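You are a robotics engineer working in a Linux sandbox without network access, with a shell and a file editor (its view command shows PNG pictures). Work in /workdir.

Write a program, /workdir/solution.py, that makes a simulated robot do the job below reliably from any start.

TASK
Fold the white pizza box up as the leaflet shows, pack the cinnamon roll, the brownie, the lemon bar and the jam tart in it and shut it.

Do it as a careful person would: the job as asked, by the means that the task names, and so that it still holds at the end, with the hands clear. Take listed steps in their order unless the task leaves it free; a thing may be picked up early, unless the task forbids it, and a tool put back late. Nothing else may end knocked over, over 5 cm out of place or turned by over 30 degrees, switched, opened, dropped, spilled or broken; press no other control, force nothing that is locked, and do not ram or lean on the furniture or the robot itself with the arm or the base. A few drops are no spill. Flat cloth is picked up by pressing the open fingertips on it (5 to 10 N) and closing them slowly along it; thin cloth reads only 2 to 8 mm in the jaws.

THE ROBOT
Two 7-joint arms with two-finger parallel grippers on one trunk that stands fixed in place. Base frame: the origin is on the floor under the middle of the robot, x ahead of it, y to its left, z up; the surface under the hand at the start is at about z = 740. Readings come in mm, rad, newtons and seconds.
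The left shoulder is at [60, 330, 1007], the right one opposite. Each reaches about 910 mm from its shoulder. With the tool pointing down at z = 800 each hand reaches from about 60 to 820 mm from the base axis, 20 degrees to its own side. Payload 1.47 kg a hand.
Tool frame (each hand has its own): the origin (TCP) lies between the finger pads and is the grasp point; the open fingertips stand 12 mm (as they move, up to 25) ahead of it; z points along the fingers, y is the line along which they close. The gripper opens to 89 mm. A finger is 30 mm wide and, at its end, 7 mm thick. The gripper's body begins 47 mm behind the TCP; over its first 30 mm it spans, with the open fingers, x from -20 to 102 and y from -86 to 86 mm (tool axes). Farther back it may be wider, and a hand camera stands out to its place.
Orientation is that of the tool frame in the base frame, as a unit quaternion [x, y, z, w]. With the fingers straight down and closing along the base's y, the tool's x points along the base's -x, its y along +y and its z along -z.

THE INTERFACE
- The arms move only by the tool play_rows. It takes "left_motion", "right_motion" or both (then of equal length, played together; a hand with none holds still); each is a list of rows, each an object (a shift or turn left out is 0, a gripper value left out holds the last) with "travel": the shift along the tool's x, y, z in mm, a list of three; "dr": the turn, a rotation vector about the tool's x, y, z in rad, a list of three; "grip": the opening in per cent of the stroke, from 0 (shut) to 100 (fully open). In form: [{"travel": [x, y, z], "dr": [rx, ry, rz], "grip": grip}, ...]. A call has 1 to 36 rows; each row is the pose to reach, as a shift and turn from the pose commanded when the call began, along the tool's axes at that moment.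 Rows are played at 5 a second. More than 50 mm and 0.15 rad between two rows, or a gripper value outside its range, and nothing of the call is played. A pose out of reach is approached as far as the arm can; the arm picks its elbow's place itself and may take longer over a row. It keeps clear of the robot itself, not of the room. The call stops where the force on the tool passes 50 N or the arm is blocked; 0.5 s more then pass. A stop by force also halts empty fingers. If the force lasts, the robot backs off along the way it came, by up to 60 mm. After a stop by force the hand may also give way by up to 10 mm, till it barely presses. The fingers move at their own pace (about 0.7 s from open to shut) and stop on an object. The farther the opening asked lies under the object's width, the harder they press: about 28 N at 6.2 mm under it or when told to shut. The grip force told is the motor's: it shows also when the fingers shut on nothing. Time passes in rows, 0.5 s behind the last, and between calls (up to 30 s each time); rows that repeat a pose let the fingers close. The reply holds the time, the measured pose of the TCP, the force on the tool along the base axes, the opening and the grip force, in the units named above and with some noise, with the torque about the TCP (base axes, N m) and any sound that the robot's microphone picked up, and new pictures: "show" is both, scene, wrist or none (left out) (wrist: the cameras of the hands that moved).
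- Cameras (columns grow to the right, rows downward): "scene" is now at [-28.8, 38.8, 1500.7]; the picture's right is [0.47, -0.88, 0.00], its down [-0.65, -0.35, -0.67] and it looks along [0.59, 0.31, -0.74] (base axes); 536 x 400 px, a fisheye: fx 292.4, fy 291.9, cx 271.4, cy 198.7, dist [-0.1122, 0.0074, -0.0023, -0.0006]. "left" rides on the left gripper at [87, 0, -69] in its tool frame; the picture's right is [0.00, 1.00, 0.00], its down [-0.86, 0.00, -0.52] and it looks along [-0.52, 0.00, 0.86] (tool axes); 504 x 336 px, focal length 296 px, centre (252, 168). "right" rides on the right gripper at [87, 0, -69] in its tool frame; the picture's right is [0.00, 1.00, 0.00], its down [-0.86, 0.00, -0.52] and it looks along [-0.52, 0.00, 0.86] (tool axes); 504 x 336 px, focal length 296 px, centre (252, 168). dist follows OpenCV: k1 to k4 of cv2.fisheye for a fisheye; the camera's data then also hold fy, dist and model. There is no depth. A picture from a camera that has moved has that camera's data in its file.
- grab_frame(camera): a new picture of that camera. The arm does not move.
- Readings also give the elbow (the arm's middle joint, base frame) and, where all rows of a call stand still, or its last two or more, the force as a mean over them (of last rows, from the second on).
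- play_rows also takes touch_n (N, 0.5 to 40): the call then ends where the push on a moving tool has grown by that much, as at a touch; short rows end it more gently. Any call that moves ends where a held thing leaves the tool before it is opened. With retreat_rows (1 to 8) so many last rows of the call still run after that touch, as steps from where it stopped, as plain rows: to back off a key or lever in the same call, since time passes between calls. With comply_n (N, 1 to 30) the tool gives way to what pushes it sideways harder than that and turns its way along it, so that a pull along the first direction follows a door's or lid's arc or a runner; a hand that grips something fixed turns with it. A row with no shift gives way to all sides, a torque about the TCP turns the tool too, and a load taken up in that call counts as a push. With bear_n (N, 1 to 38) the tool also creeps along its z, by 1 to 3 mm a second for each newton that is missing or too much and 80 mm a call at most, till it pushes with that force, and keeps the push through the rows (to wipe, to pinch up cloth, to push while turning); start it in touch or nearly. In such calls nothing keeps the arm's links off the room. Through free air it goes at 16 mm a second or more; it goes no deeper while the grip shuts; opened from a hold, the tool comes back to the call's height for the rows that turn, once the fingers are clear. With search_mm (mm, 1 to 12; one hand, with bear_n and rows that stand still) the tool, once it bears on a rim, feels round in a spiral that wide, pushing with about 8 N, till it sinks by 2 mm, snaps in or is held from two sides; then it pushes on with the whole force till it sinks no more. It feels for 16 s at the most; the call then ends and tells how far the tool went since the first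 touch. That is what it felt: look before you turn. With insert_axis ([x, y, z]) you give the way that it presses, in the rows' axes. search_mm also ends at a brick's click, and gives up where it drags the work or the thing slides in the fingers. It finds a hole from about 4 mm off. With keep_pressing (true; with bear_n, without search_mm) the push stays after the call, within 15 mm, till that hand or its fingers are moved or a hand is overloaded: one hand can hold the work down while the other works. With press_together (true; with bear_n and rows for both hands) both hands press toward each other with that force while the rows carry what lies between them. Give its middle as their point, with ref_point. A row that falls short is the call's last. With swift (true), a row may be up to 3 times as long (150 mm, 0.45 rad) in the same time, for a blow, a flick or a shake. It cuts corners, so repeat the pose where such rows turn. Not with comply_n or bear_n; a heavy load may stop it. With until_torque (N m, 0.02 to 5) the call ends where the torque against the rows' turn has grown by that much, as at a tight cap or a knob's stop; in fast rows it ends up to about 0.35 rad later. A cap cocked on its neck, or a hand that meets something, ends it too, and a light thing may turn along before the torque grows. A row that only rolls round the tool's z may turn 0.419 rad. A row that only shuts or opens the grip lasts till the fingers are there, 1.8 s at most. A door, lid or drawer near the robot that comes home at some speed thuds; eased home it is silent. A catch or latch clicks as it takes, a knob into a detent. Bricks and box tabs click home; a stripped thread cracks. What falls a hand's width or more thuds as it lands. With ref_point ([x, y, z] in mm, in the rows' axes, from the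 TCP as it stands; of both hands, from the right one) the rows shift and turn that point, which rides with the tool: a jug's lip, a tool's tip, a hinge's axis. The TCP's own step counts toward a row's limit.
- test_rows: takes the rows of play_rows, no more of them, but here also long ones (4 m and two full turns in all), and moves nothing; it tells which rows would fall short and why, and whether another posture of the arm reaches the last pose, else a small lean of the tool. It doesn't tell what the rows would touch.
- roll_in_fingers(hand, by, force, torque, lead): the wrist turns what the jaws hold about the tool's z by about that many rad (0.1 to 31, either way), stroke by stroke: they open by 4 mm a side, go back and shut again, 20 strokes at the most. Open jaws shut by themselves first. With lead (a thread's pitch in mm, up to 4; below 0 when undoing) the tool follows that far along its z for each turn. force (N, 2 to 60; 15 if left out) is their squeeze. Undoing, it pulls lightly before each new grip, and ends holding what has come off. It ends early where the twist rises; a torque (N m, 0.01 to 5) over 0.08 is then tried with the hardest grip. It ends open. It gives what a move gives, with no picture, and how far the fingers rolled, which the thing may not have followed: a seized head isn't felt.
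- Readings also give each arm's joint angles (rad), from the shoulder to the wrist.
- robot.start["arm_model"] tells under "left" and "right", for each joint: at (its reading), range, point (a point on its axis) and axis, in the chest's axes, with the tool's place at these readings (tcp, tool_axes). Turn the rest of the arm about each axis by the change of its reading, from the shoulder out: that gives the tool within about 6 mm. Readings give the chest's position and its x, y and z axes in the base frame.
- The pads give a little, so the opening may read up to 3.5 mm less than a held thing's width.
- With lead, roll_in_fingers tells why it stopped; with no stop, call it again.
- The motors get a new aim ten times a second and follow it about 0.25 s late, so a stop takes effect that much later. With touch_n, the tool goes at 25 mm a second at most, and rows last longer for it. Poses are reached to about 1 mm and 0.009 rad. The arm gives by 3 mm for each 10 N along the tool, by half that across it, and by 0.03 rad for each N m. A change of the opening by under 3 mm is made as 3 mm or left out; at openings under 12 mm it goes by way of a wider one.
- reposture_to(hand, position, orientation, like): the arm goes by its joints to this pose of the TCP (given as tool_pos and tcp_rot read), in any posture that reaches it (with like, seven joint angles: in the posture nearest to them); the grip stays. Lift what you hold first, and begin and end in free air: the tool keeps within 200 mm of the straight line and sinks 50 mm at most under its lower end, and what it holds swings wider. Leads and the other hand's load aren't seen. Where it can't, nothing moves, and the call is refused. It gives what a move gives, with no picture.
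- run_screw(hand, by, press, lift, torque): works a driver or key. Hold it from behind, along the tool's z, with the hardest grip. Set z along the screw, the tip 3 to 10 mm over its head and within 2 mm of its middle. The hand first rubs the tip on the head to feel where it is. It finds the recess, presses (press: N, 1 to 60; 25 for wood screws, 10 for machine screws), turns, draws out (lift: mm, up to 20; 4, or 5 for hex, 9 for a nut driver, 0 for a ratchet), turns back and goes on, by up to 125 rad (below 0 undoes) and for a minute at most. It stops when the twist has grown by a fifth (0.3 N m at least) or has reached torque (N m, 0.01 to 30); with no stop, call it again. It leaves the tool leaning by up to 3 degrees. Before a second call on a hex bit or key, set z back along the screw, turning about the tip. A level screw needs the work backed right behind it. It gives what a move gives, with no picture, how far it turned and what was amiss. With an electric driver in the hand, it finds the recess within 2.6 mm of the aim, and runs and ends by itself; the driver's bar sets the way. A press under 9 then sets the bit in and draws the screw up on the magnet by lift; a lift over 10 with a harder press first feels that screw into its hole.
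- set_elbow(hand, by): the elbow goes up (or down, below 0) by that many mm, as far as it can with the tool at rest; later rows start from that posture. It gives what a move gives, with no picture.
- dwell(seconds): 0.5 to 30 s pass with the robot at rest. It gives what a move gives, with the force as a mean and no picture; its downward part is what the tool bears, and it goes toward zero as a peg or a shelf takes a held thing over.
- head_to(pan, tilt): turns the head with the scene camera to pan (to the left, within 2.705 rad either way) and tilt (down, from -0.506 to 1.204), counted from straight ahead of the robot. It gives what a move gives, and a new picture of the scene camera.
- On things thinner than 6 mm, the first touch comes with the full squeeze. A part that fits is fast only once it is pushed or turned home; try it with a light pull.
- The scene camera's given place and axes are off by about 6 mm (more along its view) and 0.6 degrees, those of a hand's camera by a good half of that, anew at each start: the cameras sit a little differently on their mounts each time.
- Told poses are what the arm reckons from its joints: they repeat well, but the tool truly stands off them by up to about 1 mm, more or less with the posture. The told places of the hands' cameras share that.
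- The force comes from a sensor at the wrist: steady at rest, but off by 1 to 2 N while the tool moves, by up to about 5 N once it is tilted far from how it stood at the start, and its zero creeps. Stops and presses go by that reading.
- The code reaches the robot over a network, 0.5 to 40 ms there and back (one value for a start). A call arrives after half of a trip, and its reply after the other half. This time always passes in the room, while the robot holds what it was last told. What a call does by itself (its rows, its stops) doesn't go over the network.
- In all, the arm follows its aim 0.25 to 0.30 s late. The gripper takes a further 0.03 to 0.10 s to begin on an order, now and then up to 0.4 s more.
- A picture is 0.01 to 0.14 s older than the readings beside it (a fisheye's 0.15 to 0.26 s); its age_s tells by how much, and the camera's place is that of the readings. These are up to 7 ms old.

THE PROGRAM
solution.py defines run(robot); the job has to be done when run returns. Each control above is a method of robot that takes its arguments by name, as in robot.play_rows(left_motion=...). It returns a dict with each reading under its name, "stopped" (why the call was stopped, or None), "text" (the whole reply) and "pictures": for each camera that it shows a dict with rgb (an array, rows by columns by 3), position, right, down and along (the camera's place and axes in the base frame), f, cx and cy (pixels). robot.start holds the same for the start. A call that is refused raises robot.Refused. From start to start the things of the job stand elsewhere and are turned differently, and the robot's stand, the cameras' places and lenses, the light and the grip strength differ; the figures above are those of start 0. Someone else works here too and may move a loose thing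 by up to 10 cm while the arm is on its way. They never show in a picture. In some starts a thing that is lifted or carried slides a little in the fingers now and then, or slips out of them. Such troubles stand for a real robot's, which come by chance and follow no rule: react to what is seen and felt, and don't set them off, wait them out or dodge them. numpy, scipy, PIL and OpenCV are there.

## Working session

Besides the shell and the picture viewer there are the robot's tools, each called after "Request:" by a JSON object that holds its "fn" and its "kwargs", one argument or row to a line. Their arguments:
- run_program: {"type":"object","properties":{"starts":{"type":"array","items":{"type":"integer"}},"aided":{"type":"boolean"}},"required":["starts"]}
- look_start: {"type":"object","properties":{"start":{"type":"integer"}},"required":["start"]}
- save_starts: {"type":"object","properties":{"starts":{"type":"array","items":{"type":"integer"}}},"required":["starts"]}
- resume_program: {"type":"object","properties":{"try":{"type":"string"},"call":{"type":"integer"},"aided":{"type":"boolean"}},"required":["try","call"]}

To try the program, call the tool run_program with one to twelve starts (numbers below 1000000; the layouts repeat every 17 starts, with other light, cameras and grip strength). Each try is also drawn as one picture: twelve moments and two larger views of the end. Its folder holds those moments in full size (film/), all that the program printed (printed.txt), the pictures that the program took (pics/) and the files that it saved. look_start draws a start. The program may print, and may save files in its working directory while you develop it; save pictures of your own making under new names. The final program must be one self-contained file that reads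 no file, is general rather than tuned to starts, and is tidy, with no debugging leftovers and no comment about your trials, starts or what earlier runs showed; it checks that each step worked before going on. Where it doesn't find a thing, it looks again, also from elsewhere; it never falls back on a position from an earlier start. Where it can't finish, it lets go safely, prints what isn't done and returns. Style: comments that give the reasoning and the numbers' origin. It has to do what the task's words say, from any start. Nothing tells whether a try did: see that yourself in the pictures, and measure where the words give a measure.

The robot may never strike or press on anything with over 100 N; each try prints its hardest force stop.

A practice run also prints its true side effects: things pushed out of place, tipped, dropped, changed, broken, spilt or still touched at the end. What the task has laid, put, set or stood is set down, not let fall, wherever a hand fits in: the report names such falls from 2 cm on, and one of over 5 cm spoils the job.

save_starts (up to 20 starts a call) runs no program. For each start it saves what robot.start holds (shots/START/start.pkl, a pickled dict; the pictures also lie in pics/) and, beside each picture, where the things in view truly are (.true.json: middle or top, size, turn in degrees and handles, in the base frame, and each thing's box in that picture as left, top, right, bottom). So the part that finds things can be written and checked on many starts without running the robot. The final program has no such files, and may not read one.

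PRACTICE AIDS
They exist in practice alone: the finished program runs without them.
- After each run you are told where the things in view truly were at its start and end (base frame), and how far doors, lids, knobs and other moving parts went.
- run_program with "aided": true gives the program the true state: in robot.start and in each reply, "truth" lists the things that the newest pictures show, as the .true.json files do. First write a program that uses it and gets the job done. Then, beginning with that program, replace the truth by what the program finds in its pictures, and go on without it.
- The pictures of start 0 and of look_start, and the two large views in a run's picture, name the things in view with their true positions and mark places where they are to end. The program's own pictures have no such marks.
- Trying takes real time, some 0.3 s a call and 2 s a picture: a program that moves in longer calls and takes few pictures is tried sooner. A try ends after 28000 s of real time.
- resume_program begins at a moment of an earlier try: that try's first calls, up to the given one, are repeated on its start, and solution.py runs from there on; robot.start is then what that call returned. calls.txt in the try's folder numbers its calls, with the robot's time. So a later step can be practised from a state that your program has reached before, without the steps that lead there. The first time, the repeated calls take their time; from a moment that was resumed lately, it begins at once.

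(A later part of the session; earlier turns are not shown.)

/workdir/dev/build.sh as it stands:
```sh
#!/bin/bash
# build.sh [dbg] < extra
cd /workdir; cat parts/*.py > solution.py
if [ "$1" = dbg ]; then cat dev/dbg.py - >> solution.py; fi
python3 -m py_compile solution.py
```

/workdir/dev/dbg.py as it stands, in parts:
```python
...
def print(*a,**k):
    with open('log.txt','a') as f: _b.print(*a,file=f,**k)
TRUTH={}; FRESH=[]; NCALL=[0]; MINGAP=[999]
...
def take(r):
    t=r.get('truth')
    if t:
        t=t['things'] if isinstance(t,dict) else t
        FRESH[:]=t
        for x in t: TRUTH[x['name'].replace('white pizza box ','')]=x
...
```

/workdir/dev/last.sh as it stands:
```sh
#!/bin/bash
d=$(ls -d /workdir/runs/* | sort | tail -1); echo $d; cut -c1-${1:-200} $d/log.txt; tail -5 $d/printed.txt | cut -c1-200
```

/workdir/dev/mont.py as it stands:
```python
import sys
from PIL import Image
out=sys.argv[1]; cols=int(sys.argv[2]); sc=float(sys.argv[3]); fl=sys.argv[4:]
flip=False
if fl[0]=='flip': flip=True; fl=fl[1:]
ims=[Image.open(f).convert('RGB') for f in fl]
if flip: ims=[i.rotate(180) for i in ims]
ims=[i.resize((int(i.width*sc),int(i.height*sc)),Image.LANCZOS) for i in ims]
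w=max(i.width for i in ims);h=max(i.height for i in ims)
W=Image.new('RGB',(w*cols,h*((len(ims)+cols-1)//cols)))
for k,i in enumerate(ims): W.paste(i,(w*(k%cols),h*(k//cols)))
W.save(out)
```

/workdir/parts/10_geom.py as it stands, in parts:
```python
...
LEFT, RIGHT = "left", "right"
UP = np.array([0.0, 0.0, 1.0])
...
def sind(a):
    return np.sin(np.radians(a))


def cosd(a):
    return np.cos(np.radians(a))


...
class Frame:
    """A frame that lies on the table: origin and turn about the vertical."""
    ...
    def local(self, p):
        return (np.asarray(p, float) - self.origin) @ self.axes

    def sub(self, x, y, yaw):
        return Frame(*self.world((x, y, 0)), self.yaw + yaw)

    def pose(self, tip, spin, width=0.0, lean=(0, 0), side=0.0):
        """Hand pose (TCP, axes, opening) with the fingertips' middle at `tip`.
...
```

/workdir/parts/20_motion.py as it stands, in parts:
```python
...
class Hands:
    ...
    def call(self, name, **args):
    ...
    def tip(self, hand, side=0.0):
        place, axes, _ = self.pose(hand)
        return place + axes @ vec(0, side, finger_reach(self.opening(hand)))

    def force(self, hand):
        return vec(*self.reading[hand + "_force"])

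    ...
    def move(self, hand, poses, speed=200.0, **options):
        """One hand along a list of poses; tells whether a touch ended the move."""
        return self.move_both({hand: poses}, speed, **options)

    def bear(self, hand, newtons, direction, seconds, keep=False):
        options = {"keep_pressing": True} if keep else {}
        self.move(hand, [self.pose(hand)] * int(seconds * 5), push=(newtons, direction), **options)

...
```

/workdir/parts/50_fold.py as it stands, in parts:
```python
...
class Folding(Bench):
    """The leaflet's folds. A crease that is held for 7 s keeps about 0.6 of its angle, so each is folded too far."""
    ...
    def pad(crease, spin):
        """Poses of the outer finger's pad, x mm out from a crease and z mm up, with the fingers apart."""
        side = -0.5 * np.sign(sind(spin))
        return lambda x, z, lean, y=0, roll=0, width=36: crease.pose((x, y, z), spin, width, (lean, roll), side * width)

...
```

Request:
{"fn": "run_program", "kwargs": {
  "starts": [0,7,13],
  "aided": true
}}

```text
start 0: the program ran to its end; ended at 470 s after 278 calls; force stops 0; side effects: none; picture: runs/042_start0/film.png
truly, at the start (base frame, mm): white pizza box middle [463.0, 300.0, 741.0], turned -23.0 degrees; cinnamon roll middle [432.0, -30.0, 758.0], turned -29.0 degrees; white pizza box inside top [464.0, 302.0, 743.0], turned -23.0 degrees; brownie middle [454.0, -140.0, 755.0], turned -24.0 degrees; lemon bar middle [390.0, -105.0, 755.0], turned -33.0 degrees; jam tart middle [495.0, -64.0, 754.0], turned -29.0 degrees; baking tin middle [443.0, -85.0, 744.0], turned -29.0 degrees; white pizza box front wall middle [421.0, 199.0, 741.0], turned to -0.0 degrees (shut 90.0, open 0.0); white pizza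 box inner wall middle [400.0, 149.0, 741.0], turned to 0.0 degrees (shut 90.0, open 0.0); white pizza box wall top middle [410.0, 174.0, 741.0], turned to -0.0 degrees (shut 90.0, open 0.0); white pizza box left front ear middle [323.0, 237.0, 741.0], turned to -0.0 degrees (shut 90.0, open 0.0); white pizza box right front ear middle [517.0, 156.0, 741.0], turned to -0.0 degrees (shut 90.0, open 0.0); white pizza box left side middle [366.0, 341.0, 741.0], turned to 0.0 degrees (shut 90.0, open 0.0); leaflet middle [748.0, 79.0, 873.0], turned -87.0 degrees; white pizza box right side middle [560.0, 260.0, 741.0], turned to 0.0 degrees (shut 90.0, open 0.0); white pizza box back wall middle [505.0, 402.0, 741.0], turned to -0.0 degrees (shut 90.0, open 0.0)
truly, at the end (base frame, mm): white pizza box middle [427.0, 256.0, 742.0], turned 0.0 degrees; cinnamon roll middle [432.0, -30.0, 758.0], turned -29.0 degrees; white pizza box inside top [427.0, 257.0, 743.0], turned 0.0 degrees; brownie middle [454.0, -140.0, 755.0], turned -24.0 degrees; lemon bar middle [390.0, -105.0, 755.0], turned -33.0 degrees; jam tart middle [495.0, -64.0, 754.0], turned -29.0 degrees; white pizza box left side middle [342.0, 256.0, 765.0], turned to 79.4 degrees (shut 90.0, open 0.0); white pizza box left front ear middle [369.0, 167.0, 770.0], turned to 79.2 degrees (shut 90.0, open 0.0); white pizza box left back ear middle [368.0, 344.0, 769.0], turned to 80.6 degrees (shut 90.0, open 0.0); white pizza box right front ear middle [486.0, 168.0, 771.0], turned to 81.5 degrees (shut 90.0, open 0.0); white pizza box right side middle [514.0, 255.0, 765.0], turned to 76.6 degrees (shut 90.0, open 0.0); white pizza box right back ear middle [490.0, 343.0, 770.0], turned to 79.3 degrees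 (shut 90.0, open 0.0); white pizza box front wall middle [427.0, 145.0, 742.0], turned to 0.0 degrees (shut 90.0, open 0.0); white pizza box back wall middle [428.0, 366.0, 742.0], turned to -0.0 degrees (shut 90.0, open 0.0); white pizza box wall top middle [427.0, 118.0, 742.0], turned to 0.1 degrees (shut 90.0, open 0.0); white pizza box inner wall middle [426.0, 92.0, 742.0], turned to 0.2 degrees (shut 90.0, open 0.0)
truly, parts that move: white pizza box front wall turns from 90 (shut) to 0 (open) degrees: -0 at the start, -0 to 0.7 on the way, 0 at the end; white pizza box inner wall turns from 90 (shut) to 0 (open) degrees: 0 at the start, 0 to 0.2 on the way, 0.2 at the end; white pizza box wall top turns from 90 (shut) to 0 (open) degrees: -0 at the start, -0.1 to 0.1 on the way, 0.1 at the end; white pizza box left front ear turns from 90 (shut) to 0 (open) degrees: -0 at the start, -23.2 to 144.5 on the way, 79.2 at the end; white pizza box right front ear turns from 90 (shut) to 0 (open) degrees: -0 at the start, -14.9 to 145.9 on the way, 81.5 at the end; white pizza box left side turns from 90 (shut) to 0 (open) degrees: 0 at the start, 0 to 144.4 on the way, 79.4 at the end; white pizza box right side turns from 90 (shut) to 0 (open) degrees: 0 at the start, 0 to 141.6 on the way, 76.6 at the end; white pizza box back wall turns from 90 (shut) to 0 (open) degrees: -0 at the start, -0 to 0.2 on the way, -0 at the end

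start 7: the program ran to its end; ended at 433 s after 250 calls; force stops 0; side effects: none; picture: runs/042_start7/film.png
truly, at the start (base frame, mm): white pizza box middle [512.0, 219.0, 741.0], turned 51.0 degrees; cinnamon roll middle [588.0, -63.0, 758.0], turned -18.0 degrees; white pizza box inside top [511.0, 220.0, 743.0], turned 51.0 degrees; brownie middle [630.0, -167.0, 755.0], turned -13.0 degrees; lemon bar middle [562.0, -145.0, 755.0], turned -22.0 degrees; jam tart middle [657.0, -85.0, 754.0], turned -18.0 degrees; white pizza box back wall middle [426.0, 288.0, 741.0], turned to -0.0 degrees (shut 90.0, open 0.0); white pizza box left back ear middle [361.0, 205.0, 741.0], turned to 0.0 degrees (shut 90.0, open 0.0); white pizza box left side middle [447.0, 137.0, 741.0], turned to 0.0 degrees (shut 90.0, open 0.0); white pizza box right back ear middle [492.0, 369.0, 741.0], turned to 0.0 degrees (shut 90.0, open 0.0); white pizza box right side middle [578.0, 301.0, 741.0], turned to -0.0 degrees (shut 90.0, open 0.0); white pizza box lid middle [344.0, 353.0, 741.0], turned to -0.0 degrees (shut 90.0, open 0.0); baking tin middle [609.0, -115.0, 744.0], turned -18.0 degrees; white pizza box left lid wing middle [282.0, 281.0, 741.0], turned to 0.0 degrees (shut 90.0, open 0.0); white pizza box right lid wing middle [401.0, 429.0, 741.0], turned to 0.0 degrees (shut 90.0, open 0.0); white pizza box front wall middle [599.0, 150.0, 741.0], turned to -0.0 degrees (shut 90.0, open 0.0)
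truly, at the end (base frame, mm): white pizza box middle [497.0, 197.0, 742.0], turned 0.0 degrees; cinnamon roll middle [588.0, -63.0, 758.0], turned -18.0 degrees; white pizza box inside top [497.0, 199.0, 743.0], turned 0.0 degrees; brownie middle [630.0, -167.0, 755.0], turned -13.0 degrees; lemon bar middle [562.0, -145.0, 755.0], turned -22.0 degrees; jam tart middle [657.0, -85.0, 754.0], turned -18.0 degrees; white pizza box left side middle [412.0, 197.0, 765.0], turned to 80.0 degrees (shut 90.0, open 0.0); white pizza box left back ear middle [437.0, 285.0, 769.0], turned to 80.4 degrees (shut 90.0, open 0.0); white pizza box left front ear middle [441.0, 109.0, 770.0], turned to 80.0 degrees (shut 90.0, open 0.0); white pizza box right back ear middle [558.0, 284.0, 770.0], turned to 82.6 degrees (shut 90.0, open 0.0); white pizza box right side middle [585.0, 198.0, 765.0], turned to 76.3 degrees (shut 90.0, open 0.0); white pizza box right front ear middle [557.0, 111.0, 771.0], turned to 82.0 degrees (shut 90.0, open 0.0); white pizza box back wall middle [497.0, 308.0, 741.0], turned to -0.0 degrees (shut 90.0, open 0.0); white pizza box front wall middle [498.0, 87.0, 742.0], turned to 0.7 degrees (shut 90.0, open 0.0); white pizza box wall top middle [498.0, 60.0, 742.0], turned to -0.8 degrees (shut 90.0, open 0.0); white pizza box inner wall middle [499.0, 34.0, 742.0], turned to -0.5 degrees (shut 90.0, open 0.0)
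truly, parts that move: white pizza box back wall turns from 90 (shut) to 0 (open) degrees: -0 at the start, -0 to -0 on the way, -0 at the end; white pizza box left back ear turns from 90 (shut) to 0 (open) degrees: 0 at the start, -27.7 to 146.1 on the way, 80.4 at the end; white pizza box left side turns from 90 (shut) to 0 (open) degrees: 0 at the start, 0 to 146.1 on the way, 80 at the end; white pizza box right back ear turns from 90 (shut) to 0 (open) degrees: 0 at the start, -14.5 to 147.9 on the way, 82.6 at the end; white pizza box right side turns from 90 (shut) to 0 (open) degrees: -0 at the start, -0 to 141.4 on the way, 76.3 at the end; white pizza box lid turns from 90 (shut) to 0 (open) degrees: -0 at the start, -0 to -0 on the way, 0 at the end; white pizza box left lid wing turns from 90 (shut) to 0 (open) degrees: 0 at the start, 0 to 0 on the way, 0 at the end; white pizza box right lid wing turns from 90 (shut) to 0 (open) degrees: 0 at the start, -0.1 to 0 on the way, 0 at the end

start 13: the program ran to its end; ended at 388 s after 229 calls; force stops 0; side effects: none; picture: runs/042_start13/film.png
truly, at the start (base frame, mm): white pizza box middle [347.0, 82.0, 741.0], turned 15.0 degrees; cinnamon roll middle [441.0, -254.0, 758.0], turned -40.0 degrees; white pizza box inside top [347.0, 84.0, 743.0], turned 15.0 degrees; brownie middle [441.0, -366.0, 755.0], turned -35.0 degrees; lemon bar middle [386.0, -320.0, 755.0], turned -44.0 degrees; jam tart middle [496.0, -300.0, 754.0], turned -40.0 degrees; baking tin middle [441.0, -310.0, 744.0], turned -40.0 degrees; white pizza box front wall middle [375.0, -24.0, 741.0], turned to -0.0 degrees (shut 90.0, open 0.0); white pizza box right side middle [449.0, 109.0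, 741.0], turned to -0.0 degrees (shut 90.0, open 0.0); white pizza box wall top middle [382.0, -50.0, 741.0], turned to -0.0 degrees (shut 90.0, open 0.0); white pizza box right front ear middle [478.0, 0.0, 741.0], turned to -0.0 degrees (shut 90.0, open 0.0); white pizza box inner wall middle [389.0, -76.0, 741.0], turned to -0.0 degrees (shut 90.0, open 0.0); white pizza box left side middle [246.0, 56.0, 741.0], turned to -0.0 degrees (shut 90.0, open 0.0); white pizza box back wall middle [319.0, 189.0, 741.0], turned to -0.0 degrees (shut 90.0, open 0.0); white pizza box left front ear middle [274.0, -53.0, 741.0], turned to -0.0 degrees (shut 90.0, open 0.0); white pizza box right back ear middle [421.0, 215.0, 741.0], turned to 0.0 degrees (shut 90.0, open 0.0)
truly, at the end (base frame, mm): white pizza box middle [431.0, 176.0, 742.0], turned 3.0 degrees; cinnamon roll middle [441.0, -254.0, 758.0], turned -40.0 degrees; white pizza box inside top [431.0, 178.0, 743.0], turned 3.0 degrees; brownie middle [441.0, -366.0, 755.0], turned -35.0 degrees; lemon bar middle [386.0, -320.0, 755.0], turned -44.0 degrees; jam tart middle [496.0, -300.0, 754.0], turned -40.0 degrees; white pizza box left side middle [346.0, 171.0, 765.0], turned to 79.1 degrees (shut 90.0, open 0.0); white pizza box left back ear middle [366.0, 260.0, 769.0], turned to 80.7 degrees (shut 90.0, open 0.0); white pizza box left front ear middle [379.0, 84.0, 770.0], turned to 79.0 degrees (shut 90.0, open 0.0); white pizza box right back ear middle [488.0, 268.0, 770.0], turned to 78.7 degrees (shut 90.0, open 0.0); white pizza box right side middle [518.0, 181.0, 765.0], turned to 76.4 degrees (shut 90.0, open 0.0); white pizza box right front ear middle [495.0, 90.0, 771.0], turned to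 78.5 degrees (shut 90.0, open 0.0); white pizza box back wall middle [425.0, 286.0, 741.0], turned to -0.0 degrees (shut 90.0, open 0.0); white pizza box front wall middle [437.0, 66.0, 744.0], turned to 5.3 degrees (shut 90.0, open 0.0); white pizza box wall top middle [439.0, 39.0, 747.0], turned to 8.7 degrees (shut 90.0, open 0.0); white pizza box inner wall middle [440.0, 14.0, 754.0], turned to 2.5 degrees (shut 90.0, open 0.0)
truly, parts that move: white pizza box front wall turns from 90 (shut) to 0 (open) degrees: -0 at the start, -0 to 9 on the way, 5.3 at the end; white pizza box right side turns from 90 (shut) to 0 (open) degrees: -0 at the start, -0 to 141.1 on the way, 76.4 at the end; white pizza box wall top turns from 90 (shut) to 0 (open) degrees: -0 at the start, -1.6 to 8.7 on the way, 8.7 at the end; white pizza box right front ear turns from 90 (shut) to 0 (open) degrees: -0 at the start, -13.8 to 143.5 on the way, 78.5 at the end; white pizza box inner wall turns from 90 (shut) to 0 (open) degrees: -0 at the start, -1.2 to 2.5 on the way, 2.5 at the end; white pizza box left side turns from 90 (shut) to 0 (open) degrees: -0 at the start, -0 to 143.6 on the way, 79.1 at the end; white pizza box back wall turns from 90 (shut) to 0 (open) degrees: -0 at the start, -0 to -0 on the way, -0 at the end; white pizza box left front ear turns from 90 (shut) to 0 (open) degrees: -0 at the start, -20.9 to 144.4 on the way, 79 at the end
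```

```bash
cd /workdir; for f in runs/042*/log.txt; do echo $f; grep -v "hold q=\(1\|0.9\)" $f | cut -c1-200; done
```

```text
runs/042_start0/log.txt
[7 t=13] survey q=1.00 [460.7 299.9] -22.6 err [-2.3 -0.3] 0.0 
[25 t=48] survey q=1.00 [432.  268.6] -3.6 err [-1.4 -1. ] 0.1 
[51 t=99] calibrate q=0.99 [433.7 269.1] -3.7 err [ 0.6 -0.6] 0.1 
     57 touch_down:688 t=113 gap 8 l tip [40.  15.3  9.7] F [ 0.1 -0.3  2.1] w 0.0 g 22 STOP stopped in row 2 (left hand): the force on the tool changed 
[76 t=152] locate q=0.94 [434.2 268.3] -3.1 err [ 0.4 -1.1] 0.1 ns=85/85
[101 t=202] locate q=0.92 [435.4 268.9] -3.2 err [ 0.6 -1.1] 0.3 ns=85/85 fs=83/83
[109 t=216] hold q=0.78 [436.3 271.8] -2.9 err [-0.1  0.2] 0.2 ns=86/85 fs=85/83
[124 t=244] locate q=0.96 [436.5 270.2] -3.1 err [ 0.3 -1.2] 0.2 ns=79/79 nbe=78/81 fs=78/78 fbe=76/79
[139 t=274] locate q=0.95 [426.7 257.1] -0.3 err [ 0.3 -0.7] 0.1 ns=79/79 nbe=77/81 fs=79/78 fbe=75/79
[147 t=287] hold q=0.75 [427.1 257.2] -0.3 err [ 0.5 -0.4] 0.0 ns=79/79 nbe=77/81 fs=79/78 fbe=75/79
[162 t=315] locate q=0.97 [427.1 256.6] -0.3 err [ 0.5 -0.8] 0.0 ns=79/80 nfe=82/79 nbe=78/81 fs=77/77 ffe=83/82 fbe=74/79
[217 t=419] survey q=0.73 [424.3 259.3] -0.6 err [-2.3  2.9] -0.3 fw=87/0 wt=86 iw=87 ns=80/79 nfe=80/79 nbe=80/81 fs=77/77 ffe=83/82 fbe=78/79
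[220 t=424] locate q=0.71 [427.5 256.6] -0.3 err [0.9 0.2] -0.0 fw=9/0 wt=83/0 iw=84/0 ns=79/79 nfe=79/79 nbe=80/81 fs=77/77 ffe=82/82 fbe=78/79
[228 t=438] hold q=0.37 [426.9 254.6] -0.2 err [-0.3 -1.4] 0.4 fw=9/0 wt=85/0 iw=85/0 ns=80/79 nfe=80/79 nbe=80/81 fs=77/77 ffe=82/82 fbe=78/79
Folding the front wall: the box has moved
[234 t=447] locate q=0.70 [427.6 256.4] -0.3 err [ 1. -0.] 0.0 fw=8/0 wt=82/0 iw=82/0 ns=79/79 nfe=79/79 nbe=81/81 fs=77/77 ffe=82/82 fbe=78/79
[242 t=462] hold q=0.32 [427.5 254.4] -0.2 err [-0.1 -1.2] 0.2 fw=8/0 wt=82/0 iw=82/0 ns=80/79 nfe=79/79 nbe=81/81 fs=77/77 ffe=82/82 fbe=78/79
Folding the front wall: the box has moved
[248 t=470] locate q=0.70 [428.3 255.9] -0.2 err [0.9 0.3] 0.1 fw=7/0 wt=81/0 iw=81/0 ns=80/79 nfe=79/79 nbe=80/81 fs=77/77 ffe=82/82 fbe=79/79
TROUBLE Folding the front wall did not work out
runs/042_start13/log.txt
[7 t=14] survey q=0.94 [344.3  82.2] 14.4 err [-2.9 -0.2] -0.3 
[24 t=50] survey q=1.00 [423.7 173.1] 2.5 err [-3.9 -1.1] -0.4 
[50 t=100] calibrate q=0.90 [426.1 172.7] 2.9 err [-1.9 -1.6] -0.4 
[75 t=152] locate q=0.90 [426.2 172.3] 3.3 err [-1.6 -2.1] 0.0 ns=85/84
[100 t=202] locate q=0.91 [428.3 173.5] 3.4 err [-1.3 -2.1] 0.0 ns=85/84 fs=83/83
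[108 t=216] hold q=0.72 [429.3 177.1] 3.6 err [-1.7 -1.1] 0.2 ns=86/84 fs=84/83
[123 t=243] locate q=0.93 [429.4 175.8] 3.5 err [-1.4 -2. ] 0.1 ns=79/78 nbe=74/81 fs=79/79 fbe=75/79
[131 t=256] hold q=0.76 [430.8 174.9] 3.2 err [-0.4 -2.3] -0.2 ns=78/78 nbe=74/81 fs=79/79 fbe=75/79
[146 t=283] locate q=0.96 [429.4 174.7] 3.4 err [-1.4 -1.9] 0.2 ns=80/79 nfe=85/79 nbe=76/81 fs=77/76 ffe=84/78 fbe=74/79
[201 t=384] survey q=0.70 [426.2 178.8] 2.7 err [-5.2  3. ] -0.2 fw=92/5 wt=88 iw=88 ns=81/79 nfe=97/79 nbe=80/81 fs=76/76 ffe=81/78 fbe=78/79
[204 t=388] locate q=0.57 [430.1 175.2] 3.2 err [-1.3 -0.6] 0.3 fw=20/5 wt=87/9 iw=86/2 ns=79/79 nfe=95/79 nbe=80/81 fs=77/76 ffe=80/78 fbe=78/79
TROUBLE the box does not look as it should
runs/042_start7/log.txt
[7 t=13] survey q=0.97 [514.9 217.6] 51.2 err [ 2.5 -1.2] -0.2 
[26 t=55] survey q=0.99 [495.7 196.7] 5.9 err [ 0.7 -1.9] -0.0 
[43 t=86] survey q=1.00 [492.8 195.9] -0.0 err [ 0.2 -1.7] -0.4 
[69 t=138] calibrate q=0.90 [493.7 197.5] 0.4 err [ 0.7 -0.2] -0.3 
[94 t=191] locate q=0.92 [493.7 197.5] 0.5 err [ 0.3 -0.3] 0.1 ns=86/86
[119 t=238] locate q=0.91 [495.1 199.4] 0.6 err [ 0.9 -0.4] -0.0 ns=86/86 fs=83/83
[127 t=254] hold q=0.82 [497.1 200.2] 0.8 err [ 1.3 -1. ] 0.1 ns=86/86 fs=85/83
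[142 t=283] locate q=0.93 [496.4 200.8] 0.7 err [ 0.6 -0.4] 0.0 ns=80/80 nbe=76/80 fs=77/76 fbe=78/83
[150 t=298] hold q=0.71 [497.7 200.8] 0.6 err [ 1.5 -0. ] -0.1 ns=80/80 nbe=76/80 fs=77/76 fbe=78/83
[165 t=326] locate q=0.98 [496.9 199.7] 0.7 err [0.7 0.1] 0.2 ns=80/80 nfe=82/80 nbe=77/80 fs=77/76 ffe=87/82 fbe=78/83
[220 t=429] survey q=0.70 [495.4 201.8] 0.1 err [-2.   4.4] -0.3 fw=87/1 wt=91 iw=91 ns=81/80 nfe=80/80 nbe=81/80 fs=76/76 ffe=83/82 fbe=85/83
[223 t=433] locate q=0.56 [498.4 198.3] 0.6 err [1.  0.9] 0.3 fw=15/1 wt=92/-1 iw=91/-0 ns=80/80 nfe=79/80 nbe=80/80 fs=77/76 ffe=82/82 fbe=84/83
TROUBLE the box does not look as it should
```

```bash
cd /workdir; for s in 0 7 13; do grep "lift_edge\|act:8[5-9]" runs/042_start$s/calls.log | tail -14 | head -9 | sed 's/ l tip.* r tip/ r/' | cut -c1-130; echo; done; grep -h "lift_edge\|front_wall" runs/022_start2/calls.log | tail -8 | sed 's/ l tip.* r tip/ r/'; awk '/def lift_edge/,/def fold_flap/' runs/022_start2/solution.py; grep -h "set\|held\|up\|sprung" runs/022_start2/log.txt | cut -c1-150;  sed -n '/calibrate q/,$p' runs/042_start13/calls.log | grep "act:\|lift" | sed 's/ l tip.* r tip/ r/' | cut -c1-130 | head -20
```

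```text
61 lift_edge:755 t=120 gap 75 r [-114.3   -8.7    2.7] F [-2.2 -0.4  3.4] w 36.3 g 1 
62 lift_edge:757 t=122 gap 77 r [-109.7   -8.1    2.6] F [-8.9 -3.2  5.3] w 37.4 g 5 
63 lift_edge:761 t=124 gap 61 r [-102.6   -9.7   24.3] F [-13.3  -1.    1.1] w 38.2 g 6 
64 lift_edge:763 t=125 gap 65 r [-115.3  -11.2   25.8] F [-0.2 -0.1 -0.1] w 35.9 g 0 
85 lift_edge:754 t=168 gap 42 r [-25.2 -15.2   5.2] F [-7.6 -4.3 24.8] w 0.0 g 21 
86 lift_edge:755 t=170 gap 40 r [-25.2 -15.2   5.2] F [-7.4 -4.4 24.5] w 0.0 g 21 
87 lift_edge:757 t=171 gap 37 r [-25.1 -15.2   5.2] F [-7.5 -4.3 24.7] w 0.0 g 22 
88 lift_edge:761 t=173 gap 35 r [-25.2 -15.1   5.2] F [-7.6 -4.4 24.8] w 0.0 g 21 
89 lift_edge:763 t=174 gap 45 r [-25.2 -15.1   5.2] F [-7.3 -4.  24.4] w 0.0 g 22 

79 lift_edge:755 t=161 gap 80 r [-113.2  -10.3    2.7] F [-1.6  0.3  2.2] w 35.7 g 1 
80 lift_edge:757 t=162 gap 76 r [-110.6   -9.9    2.5] F [-10.3  -3.6   5.4] w 37.6 g 6 
81 lift_edge:761 t=164 gap 61 r [-104.7   -9.9   23.9] F [-13.5  -2.1   0.8] w 38.0 g 7 
82 lift_edge:763 t=165 gap 73 r [-119.   -10.2   26.3] F [-0.3  0.1 -0.6] w 35.7 g 0 
103 lift_edge:754 t=207 gap 43 r [-23.9 -15.3   5.3] F [-8.7 -3.8 25.8] w 0.0 g 22 
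104 lift_edge:755 t=208 gap 40 r [-23.8 -15.3   5.3] F [-7.9 -3.1 24.8] w 0.0 g 21 
105 lift_edge:757 t=210 gap 36 r [-23.8 -15.2   5.3] F [-8.3 -3.4 25.3] w 0.0 g 22 
106 lift_edge:761 t=212 gap 37 r [-24.  -15.1   5.3] F [-8.2 -3.1 25.1] w 0.0 g 22 
107 lift_edge:763 t=213 gap 46 r [-24.  -15.    5.3] F [-7.3 -2.5 24.7] w 0.0 g 22 

60 lift_edge:755 t=120 gap 94 r [-113.8   -9.6    1. ] F [-1.5 -0.3  2.5] w 36.6 g 1 
61 lift_edge:757 t=122 gap 89 r [-108.   -10.1    0.7] F [-9.4 -1.5  5. ] w 38.5 g 5 
62 lift_edge:761 t=124 gap 77 r [-101.3  -10.7   22.4] F [-12.9  -1.5   0.9] w 38.9 g 7 
63 lift_edge:763 t=125 gap 92 r [-116.4  -10.1   24.6] F [-0.1  0.   0. ] w 36.3 g 0 
84 lift_edge:754 t=169 gap 43 r [-28.5 -15.1   3.4] F [-8.5 -3.3 25. ] w 0.0 g 21 
85 lift_edge:755 t=170 gap 42 r [-28.4 -15.1   3.4] F [-8.1 -3.1 24.4] w 0.0 g 21 
86 lift_edge:757 t=172 gap 37 r [-28.4 -15.1   3.4] F [-8.2 -3.5 24.7] w 0.0 g 21 
87 lift_edge:761 t=174 gap 37 r [-28.4 -15.    3.4] F [-7.9 -3.1 24.4] w 0.0 g 20 
88 lift_edge:763 t=175 gap 46 r [-28.4 -15.    3.4] F [-8.  -3.1 24.7] w 0.0 g 21 

22 lift_edge:231 t=70 gap 44 r [-24.5 -14.5   6.4] F [-8.1 -1.7 24.6] w 0.0 
52 lift_edge:224 t=143 gap 133 r [   0.4 -173.5    3.9] F [ 0.4 -0.   0.7] w 36.0 
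53 lift_edge:225 t=144 gap 128 r [   0.  -169.1    3.5] F [ 0.1 -1.9  2.5] w 36.4 
54 lift_edge:227 t=146 gap 124 r [  -0.1 -165.3    3.8] F [-1.  -5.4  3.8] w 37.2 
55 lift_edge:229 t=149 gap 106 r [   0.3 -137.    66.9] F [ 0.2 -0.2  0.1] w 36.0 
56 lift_edge:231 t=150 gap 130 r [  -0.3 -161.4   67.8] F [ 0.3 -0.1  0.1] w 36.0 
57 front_wall:260 t=154 gap 39 r [  0.6 -56.8  79.3] F [ 0.4 -3.   2.2] w 36.8 
58 front_wall:262 t=156 gap 174 r [   0.4 -204.5   62.9] F [ 0.1 -0.2 -0.1] w 36.0 
    def lift_edge(self, hand, crease, length, spin, push=12.0, top=33):
        """crease: frame on the crease, x pointing out along the flap"""
        H = self.hands
        out = crease.axes[:, 0]
        side = 18 * np.sign(-sind(spin))
        pad = lambda x, z, lean, y=0, roll=0, w=36: crease.pose((x, y, z), spin, w, (lean, roll), side * w / 36)
        H.move(hand, [pad(length + 8, 25, 6), pad(length + 7, 2, 6)], 150)
        H.move(hand, [pad(length + 7, 1, 6)] * 3 + [pad(length + 2, 1, 6)], 15, push=(2, -UP))
        reach = (H.tip(hand) - H.arm[hand].points[0]) * (1, 1, 0)
        H.bear(hand, push, -out - UP * (0.1 + 0.2 * out @ reach / np.linalg.norm(reach)), 0.8)
        x, _, z = crease.local(H.tip(hand, side))
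        H.move(hand, [pad(x + length * (cosd(a) - 1), z + length * sind(a), 6) for a in np.linspace(3, top, 7)], 0.55 * length,
               push=(push, -out * cosd(top / 2) - UP * sind(top / 2)))
        H.move(hand, [H.pose(hand, out * 25)], 80)
        angles(H,'set')
        return pad

    def fold_flap(self, hand, crease, length, spin, over, seconds=6):
[9 t=35] set bw=0 fw=0 iw=-0 lbe=0 lfe=-0 llw=0 ls=7 l=-0 rbe=0 rlw=0 rs=0 wt=0 ([436.0, 136.0, 741.0], 3.0, 0)
[11 t=47] held bw=0 fw=0 iw=-0 lbe=-24 lfe=-24 llw=0 ls=145 l=-0 rbe=0 rlw=0 rs=0 wt=0 ([436.0, 136.0, 741.0], 3.0, 0)
[22 t=70] set bw=0 fw=0 iw=-0 lbe=-10 lfe=-10 llw=0 ls=85 l=-0 lf=0 rbe=0 rlw=0 rs=12 wt=0 ([436.0, 137.0, 741.0], 3.0, 0)
[24 t=82] held bw=0 fw=0 iw=-0 lbe=-10 lfe=-10 llw=0 ls=85 l=-0 lf=0 rbe=-14 rlw=0 rs=141 wt=0 ([436.0, 137.0, 741.0], 3.0, 0)
[56 t=150] set bw=0 fw=5 iw=-1 lfe=82 llw=0 ls=80 l=-0 lf=0 rlw=0 rs=77 wt=-2 ([437.0, 135.0, 741.0], 3.0, 0)
[57 t=154] up bw=0 fw=92 iw=7 lfe=103 llw=0 ls=80 l=-0 lf=0 rlw=0 rs=77 wt=12 ([438.0, 135.0, 741.0], 3.0, 0)
[58 t=156] sprung bw=0 fw=38 iw=1 lfe=82 llw=0 ls=80 l=-0 lf=0 rlw=0 rs=77 wt=3 ([438.0, 135.0, 741.0], 3.0, 0)
59 lift_edge:754 t=119 gap 97 r [-118.    -9.8    4.3] F [ 0.6 -0.4  0.3] w 36.3 g 0 
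60 lift_edge:755 t=120 gap 94 r [-113.8   -9.6    1. ] F [-1.5 -0.3  2.5] w 36.6 g 1 
61 lift_edge:757 t=122 gap 89 r [-108.   -10.1    0.7] F [-9.4 -1.5  5. ] w 38.5 g 5 
62 lift_edge:761 t=124 gap 77 r [-101.3  -10.7   22.4] F [-12.9  -1.5   0.9] w 38.9 g 7 
63 lift_edge:763 t=125 gap 92 r [-116.4  -10.1   24.6] F [-0.1  0.   0. ] w 36.3 g 0 
64 act:783 t=126 gap 110 r [-118.6  -10.3    9.2] F [ 0.2 -0.1 -0.3] w 36.3 g 0 
65 act:784 t=127 gap 99 r [-107.   -10.    16.2] F [-4.2 -2.  -1.2] w 37.4 g 2 
66 act:787 t=131 gap 52 r [-40.3  -8.3  30.2] F [-6.9 -2.9 10.8] w 24.4 g 2 
67 act:789 t=138 gap 51 r [-38.9  -8.3  29. ] F [-4.5 -2.   7.8] w 24.1 g 2 
68 act:791 t=141 gap 85 r [-91.9 -29.3  99.3] F [ 0.1 -0.3 -0.2] w 35.5 g 0 
84 lift_edge:754 t=169 gap 43 r [-28.5 -15.1   3.4] F [-8.5 -3.3 25. ] w 0.0 g 21 
85 lift_edge:755 t=170 gap 42 r [-28.4 -15.1   3.4] F [-8.1 -3.1 24.4] w 0.0 g 21 
86 lift_edge:757 t=172 gap 37 r [-28.4 -15.1   3.4] F [-8.2 -3.5 24.7] w 0.0 g 21 
87 lift_edge:761 t=174 gap 37 r [-28.4 -15.    3.4] F [-7.9 -3.1 24.4] w 0.0 g 20 
88 lift_edge:763 t=175 gap 46 r [-28.4 -15.    3.4] F [-8.  -3.1 24.7] w 0.0 g 21 
89 act:783 t=176 gap 57 r [-28.3 -15.    3.4] F [-8.  -3.3 24.7] w 0.0 g 21 
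90 act:784 t=178 gap 51 r [-28.3 -14.9   3.4] F [-8.  -3.1 24.5] w 0.0 g 21 
91 act:787 t=182 gap 41 r [-28.2 -14.9   3.4] F [-7.6 -2.6 24.1] w 0.0 g 21 
92 act:789 t=190 gap 41 r [-28.1 -14.8   3.4] F [-7.4 -2.5 24.2] w 0.0 g 20 
93 act:791 t=191 gap 66 r [-28.1 -14.7   3.3] F [-7.1 -2.6 23.8] w 0.0 g 21 
```

```bash
cd /workdir; for s in 0 7 13; do grep -v "^\[" runs/042_start$s/calls.log | awk '$1>=166 || ('$s'==13 && $1>=152)' | grep "lift_edge\|act:" | head -9 | sed 's/ l tip.* r tip/ r/' | cut -c1-130; echo; done; ls runs/042_start0/pics/*.png | tail -12 | tr '\n' ' '; python3 dev/mont.py dev/a.png 3 1.25 $(ls runs/042_start0/pics/*.png | tail -3)
```

```text
171 lift_edge:754 t=332 gap 132 r [  -0.1 -173.5    4.1] F [-0.5  0.2  0. ] w 35.9 g 0 
172 lift_edge:755 t=334 gap 127 r [   0.7 -168.6    2.8] F [ 0.2 -1.1  2.4] w 36.3 g 1 
173 lift_edge:757 t=336 gap 123 r [   0.3 -166.3    2.6] F [-2.1 -7.   4.8] w 37.1 g 4 
174 lift_edge:761 t=339 gap 100 r [  -1.  -131.3   65.4] F [-0.4  0.1  0.3] w 35.9 g 0 
175 lift_edge:763 t=340 gap 124 r [  -1.  -156.6   65.9] F [-0.6  0.4  0.3] w 35.9 g 0 
176 act:835 t=341 gap 139 r [   0.3 -172.4    5.7] F [-0.8  0.5  0.3] w 35.9 g 0 
177 act:836 t=343 gap 128 r [  -0.1 -159.    23.8] F [-0.8  0.1 -0.1] w 35.9 g 0 
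178 act:838 t=345 gap 38 r [ -0.3 -56.2  78.9] F [-0.9  0.5  0.3] w 35.9 g 0 
179 act:840 t=348 gap 172 r [   0.9 -203.6   61.4] F [-0.9 -0.3  0.3] w 35.9 g 0 

174 lift_edge:754 t=343 gap 133 r [   0.7 -173.7    3. ] F [ 0.2 -0.3 -0.1] w 35.9 g 0 
175 lift_edge:755 t=344 gap 128 r [   0.4 -168.4    2.6] F [-0.1 -2.   3.3] w 36.3 g 1 
176 lift_edge:757 t=346 gap 126 r [   0.6 -166.8    2.6] F [-0.1 -5.9  3.1] w 37.2 g 3 
177 lift_edge:761 t=349 gap 101 r [  -0.9 -132.7   64.5] F [ 0.2 -0.2 -0.2] w 35.9 g 0 
178 lift_edge:763 t=350 gap 126 r [  -1.5 -157.3   64.3] F [-0.  -0.4  0. ] w 35.9 g 0 
179 act:835 t=351 gap 141 r [   1.2 -173.5    6.7] F [ 0.1 -0.4 -0.1] w 35.9 g 0 
180 act:836 t=353 gap 128 r [  -0.5 -159.3   23.7] F [ 0.1 -0.4 -0.2] w 35.9 g 0 
181 act:838 t=355 gap 38 r [ -0.1 -55.2  78.8] F [ 0.3 -0.4 -0.1] w 35.9 g 0 
182 act:840 t=358 gap 172 r [   0.3 -204.3   61.6] F [-0.1 -0.3 -0.3] w 35.9 g 0 

155 lift_edge:754 t=299 gap 132 r [   0.4 -173.2    3.7] F [ 0.4 -0.  -0.1] w 35.9 g 0 
156 lift_edge:755 t=301 gap 128 r [   0.4 -169.2    1.3] F [-0.6 -2.4  3.8] w 36.3 g 2 
157 lift_edge:757 t=302 gap 124 r [   0.7 -166.1    1.4] F [ 0.4 -4.7  2.6] w 36.6 g 3 
158 lift_edge:761 t=305 gap 104 r [  -0.9 -136.1   64.1] F [ 0.4  0.1 -0.3] w 35.9 g 0 
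159 lift_edge:763 t=306 gap 129 r [  -1.1 -161.3   64.3] F [ 0.2  0.1 -0.3] w 35.9 g 0 
160 act:835 t=307 gap 139 r [   0.4 -172.3    6.5] F [ 0.8 -0.2 -0.3] w 35.9 g 0 
161 act:836 t=309 gap 131 r [  -0.5 -163.7   22.4] F [-0.2 -5.4  0.4] w 37.4 g 2 
162 act:838 t=312 gap 40 r [ -0.4 -56.2  79.5] F [0.4 0.1 0. ] w 35.9 g 0 
163 act:840 t=314 gap 173 r [   0.  -203.7   62. ] F [ 0.6  0.1 -0.5] w 35.9 g 0 

runs/042_start0/pics/200_right.png runs/042_start0/pics/218_left.png runs/042_start0/pics/228_right.png runs/042_start0/pics/274_left.png runs/042_start0/pics/276_scene.png runs/042_start0/pics/278_scene.png runs/042_start0/pics/282_left.png runs/042_start0/pics/286_left.png runs/042_start0/pics/296_right.png runs/042_start0/pics/303_left.png runs/042_start0/pics/313_right.png runs/042_start0/pics/320_left.png 
```

View /workdir/dev/a.png

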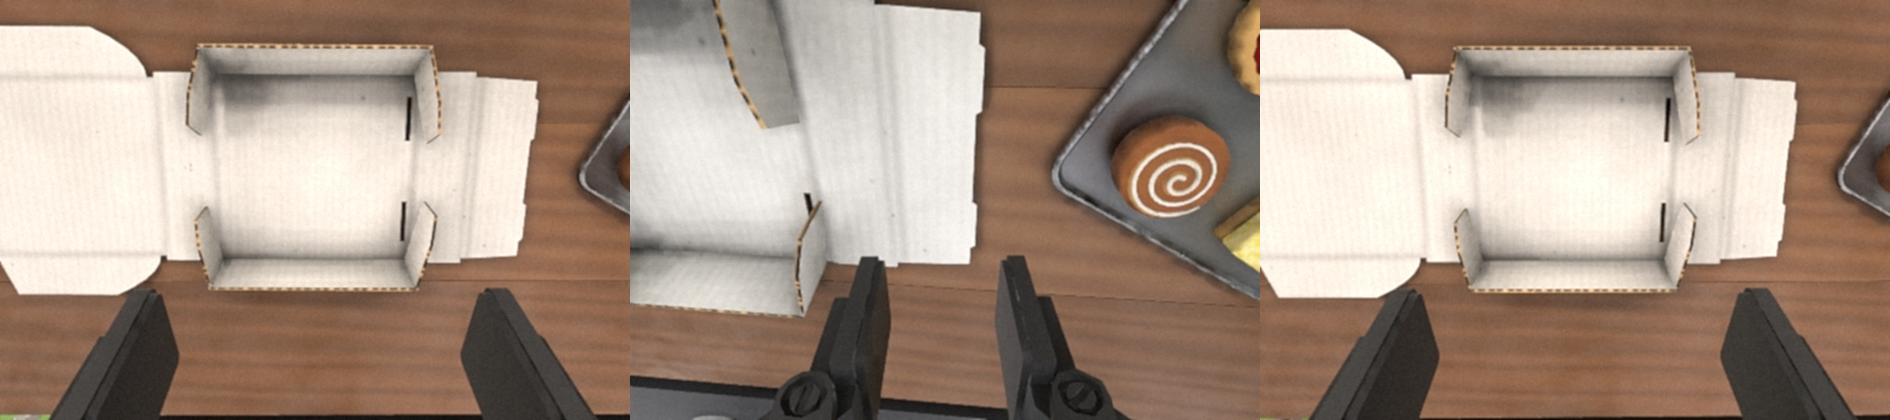

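```bash
cd /workdir; grep -n "" runs/042_start0/calls.txt | sed -n '226,231p' | cut -c1-120; dev/build.sh dbg <<'E'
def run(robot):
    take(robot.start); J=Folding(robot); H=J.hands; H.asked[LEFT]=0; H.asked[RIGHT]=36
    B=BOX[0]=Frame(427.1,256.8,740,-0.3); crease=B.sub(0,-86.6,-90); out=crease.axes[:,0]; pad=J.pad(crease,-90); hand=RIGHT; length=98
    def ang():
        H.call('grab_frame',camera='right'); return [round(TRUTH[n]['now'],1) for n in ('front wall','wall top','inner wall')]
    def trial(push,speed,bear,top,lean=6,dn=0.3):
        H.move(hand, [H.pose(hand,12*UP),pad(length + 8, 25, lean), pad(length + 6, 2, lean)], 150)
        H.move(hand, [pad(length + 7, 1, lean)] * 3 + [pad(length + 2, 1, lean)], 15, push=(2, -UP))
        H.bear(hand, push, -out - UP * dn, 1.2); F0=B.axes.T@H.force(hand)
        x, _, z = crease.local(H.tip(hand, 18))
        way=[pad(x + length * (cosd(a) - 1), z + length * sind(a), lean) for a in np.linspace(0, top, 7)[1:]]
        H.aim={hand:pad(x,z,lean)}
        if bear: H.move(hand,way,speed,push=(push,-out*cosd(top/2)-UP*sind(top/2)))
        else: H.move(hand,way,speed)
        print(push,speed,bear,top,lean,dn,'x %.1f z %.1f'%(x,z),F0,'->',B.axes.T@H.force(hand),crease.local(H.tip(hand,18)),ang())
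        H.move(hand, [H.pose(hand, out * 25)], 80)
    for a in ((7,50,1),(7,25,1),(7,10,1),(7,25,0),(7,10,0),(11,50,1),(11,25,1),(11,10,1),(11,25,0),(4,10,1)): trial(*a,9)
    for lean in (0,3,10): trial(9,20,1,9,lean)
    print(ang())
E
```

```text
226:226 400.6 s play_rows
227:227 401.7 s play_rows
228:228 402.7 s play_rows
229:229 404.1 s play_rows
230:230 406.5 s reposture_to
231:231 408.2 s reposture_to
```

```bash
cd /workdir; awk '$2>324 && $2<336' runs/042_start0/calls.txt; grep "^1[67][09] " runs/042_start0/calls.log | cut -c1-80
```

```text
188 324.4 s play_rows
189 327.6 s play_rows
190 329.9 s play_rows
191 331.0 s dwell
192 331.0 s grab_frame
193 332.5 s play_rows
194 334.1 s play_rows
195 335.5 s play_rows
160 look:547 t=313 gap 530 l tip [-19.8  29.6 212.8] F [-0.3 -0.2  0.1] w 0.0 g 
169 hold:705 t=330 gap 152 l tip [ 0.2 54.9  2.8] F [-1.3  8.4 24.4] w 0.0 g 22 
170 hold:707 t=331 gap 152 l tip [ 0.2 54.7  2.7] F [-1.8  7.3 26.8] w 0.0 g 22 
179 act:840 t=348 gap 172 l tip [ 0.7 54.1  2.7] F [-0.1  5.4 23.7] w 0.0 g 22 r
```

Request:
{"fn": "resume_program", "kwargs": {
  "try": "runs/042_start0",
  "call": 192,
  "aided": true
}}

```text
start 0: the program ran to its end; ended at 436 s after 80 calls; force stops 0; side effects: bakebox is still touched; picture: runs/043_start0/film.png
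truly, at the start (base frame, mm): white pizza box middle [463.0, 300.0, 741.0], turned -23.0 degrees; cinnamon roll middle [432.0, -30.0, 758.0], turned -29.0 degrees; white pizza box inside top [464.0, 302.0, 743.0], turned -23.0 degrees; brownie middle [454.0, -140.0, 755.0], turned -24.0 degrees; lemon bar middle [390.0, -105.0, 755.0], turned -33.0 degrees; jam tart middle [495.0, -64.0, 754.0], turned -29.0 degrees; baking tin middle [443.0, -85.0, 744.0], turned -29.0 degrees; white pizza box front wall middle [421.0, 199.0, 741.0], turned to -0.0 degrees (shut 90.0, open 0.0); white pizza box inner wall middle [400.0, 149.0, 741.0], turned to 0.0 degrees (shut 90.0, open 0.0); white pizza box wall top middle [410.0, 174.0, 741.0], turned to -0.0 degrees (shut 90.0, open 0.0); white pizza box left front ear middle [323.0, 237.0, 741.0], turned to -0.0 degrees (shut 90.0, open 0.0); white pizza box right front ear middle [517.0, 156.0, 741.0], turned to -0.0 degrees (shut 90.0, open 0.0); white pizza box left side middle [366.0, 341.0, 741.0], turned to 0.0 degrees (shut 90.0, open 0.0); leaflet middle [748.0, 79.0, 873.0], turned -87.0 degrees; white pizza box right side middle [560.0, 260.0, 741.0], turned to 0.0 degrees (shut 90.0, open 0.0); white pizza box back wall middle [505.0, 402.0, 741.0], turned to -0.0 degrees (shut 90.0, open 0.0)
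truly, at the end (base frame, mm): white pizza box middle [427.0, 255.0, 741.0], turned 0.0 degrees; cinnamon roll middle [432.0, -30.0, 758.0], turned -29.0 degrees; white pizza box inside top [427.0, 256.0, 743.0], turned 0.0 degrees; brownie middle [454.0, -140.0, 755.0], turned -24.0 degrees; lemon bar middle [390.0, -105.0, 755.0], turned -33.0 degrees; jam tart middle [495.0, -64.0, 754.0], turned -29.0 degrees; white pizza box inner wall middle [426.0, 91.0, 743.0], turned to 1.0 degrees (shut 90.0, open 0.0); white pizza box back wall middle [428.0, 365.0, 741.0], turned to 0.0 degrees (shut 90.0, open 0.0); white pizza box wall top middle [426.0, 117.0, 742.0], turned to 0.9 degrees (shut 90.0, open 0.0); white pizza box left back ear middle [368.0, 344.0, 769.0], turned to 78.0 degrees (shut 90.0, open 0.0); white pizza box right back ear middle [489.0, 342.0, 770.0], turned to 80.4 degrees (shut 90.0, open 0.0); white pizza box front wall middle [426.0, 144.0, 742.0], turned to 0.3 degrees (shut 90.0, open 0.0); white pizza box left side middle [341.0, 255.0, 765.0], turned to 79.3 degrees (shut 90.0, open 0.0); white pizza box right side middle [514.0, 254.0, 765.0], turned to 76.9 degrees (shut 90.0, open 0.0); white pizza box left front ear middle [369.0, 166.0, 770.0], turned to 79.2 degrees (shut 90.0, open 0.0); white pizza box right front ear middle [485.0, 167.0, 771.0], turned to 82.2 degrees (shut 90.0, open 0.0)
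truly, parts that move: white pizza box front wall turns from 90 (shut) to 0 (open) degrees: -0 at the start, -0 to 5.3 on the way, 0.3 at the end; white pizza box inner wall turns from 90 (shut) to 0 (open) degrees: 0 at the start, 0 to 4 on the way, 1 at the end; white pizza box wall top turns from 90 (shut) to 0 (open) degrees: -0 at the start, -0.3 to 4.4 on the way, 0.9 at the end; white pizza box left front ear turns from 90 (shut) to 0 (open) degrees: -0 at the start, -21.1 to 144.7 on the way, 79.2 at the end; white pizza box right front ear turns from 90 (shut) to 0 (open) degrees: -0 at the start, -13.7 to 147.2 on the way, 82.2 at the end; white pizza box left side turns from 90 (shut) to 0 (open) degrees: 0 at the start, 0 to 143.7 on the way, 79.3 at the end; white pizza box right side turns from 90 (shut) to 0 (open) degrees: 0 at the start, 0 to 141.1 on the way, 76.9 at the end; white pizza box back wall turns from 90 (shut) to 0 (open) degrees: -0 at the start, -0 to -0 on the way, 0 at the end
```

```bash
cd /workdir; dev/last.sh
```

```text
/workdir/runs/043_start0
7 50 1 9 6 0.3 x 98.6 z 0.9 [-1.5 -6.2  6.3] -> [-0.7 -6.7  0.6] [97.7  0.8 11.8] [3.1, 3.3, 3.0]
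7 25 1 9 6 0.3 x 99.2 z 0.8 [-1.3 -5.5  5.9] -> [-0.7 -7.   0.1] [98.1  0.  12.5] [4.8, 3.5, 3.0]
7 10 1 9 6 0.3 x 99.6 z 0.8 [-1.6 -4.6  5.9] -> [-0.8 -7.2  0.3] [98.5 -0.3 12. ] [4.3, 3.4, 2.9]
7 25 0 9 6 0.3 x 99.9 z 0.8 [-2.  -5.2  5.7] -> [-1.4 -4.5  0. ] [99.   0.4 12.1] [5.0, 3.0, 2.4]
7 10 0 9 6 0.3 x 100.1 z 0.8 [-2.8 -5.6  6.6] -> [-0.5 -3.5 -0.1] [99.5  0.2 11.9] [5.1, 2.7, 2.2]
11 50 1 9 6 0.3 x 99.8 z 0.8 [-3.1 -8.9  8.9] -> [ -1.8 -11.2   1.3] [98.8 -0.1  9.7] [3.1, 3.5, 3.1]
11 25 1 9 6 0.3 x 99.7 z 0.8 [-3.1 -8.6  7.5] -> [ -1.2 -10.9   0.8] [98.8  0.2  9.8] [3.3, 3.5, 3.0]
11 10 1 9 6 0.3 x 99.6 z 0.9 [-4.1 -9.2 10. ] -> [ -1.6 -11.2   0.9] [98.3  0.6 10. ] [2.7, 3.9, 3.5]
11 25 0 9 6 0.3 x 99.6 z 0.9 [-3.2 -8.8  7.9] -> [-0.8 -7.3  0.3] [98.9  0.1 11.3] [4.5, 3.3, 2.7]
4 10 1 9 6 0.3 x 100.6 z 1.0 [-1.5 -2.2  4.9] -> [ 0.9 -4.4  0. ] [99.2  0.2 12.9] [5.3, 3.1, 2.5]
9 20 1 9 0 0.3 x 92.9 z 3.2 [-0.6 -3.3  5.8] -> [-0.5  0.5  0. ] [74.   0.1 14.3] [0.0, -0.2, 0.2]
   !! 59 trial:1044 stopped in row 5 (right hand): the held thing left the tool; the commanded pose is now the measured one
     59 trial:1044 t=427 gap 122 l tip [ 0.8 52.3  2.7] F [-0.5  3.2 25.8] w 0.0 g 22 r tip [  -0.3 -169.6    3.8] F [-0.1 -1.1  0. ] w 35.9 g 1 STOP stopped in row 5 (right hand): the held thing left
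9 20 1 9 3 0.3 x 100.6 z 0.7 [-3.  -7.8  7.1] -> [-1.2 -7.1  0.6] [98.6 -0.4 14.6] [3.9, 4.4, 4.0]
9 20 1 9 10 0.3 x 100.2 z 1.3 [-2.7 -6.9  7.9] -> [-1.5 -8.5  0.5] [99.   0.8 11.5] [3.5, 3.5, 3.1]
[0.3, 0.9, 1.0]
```

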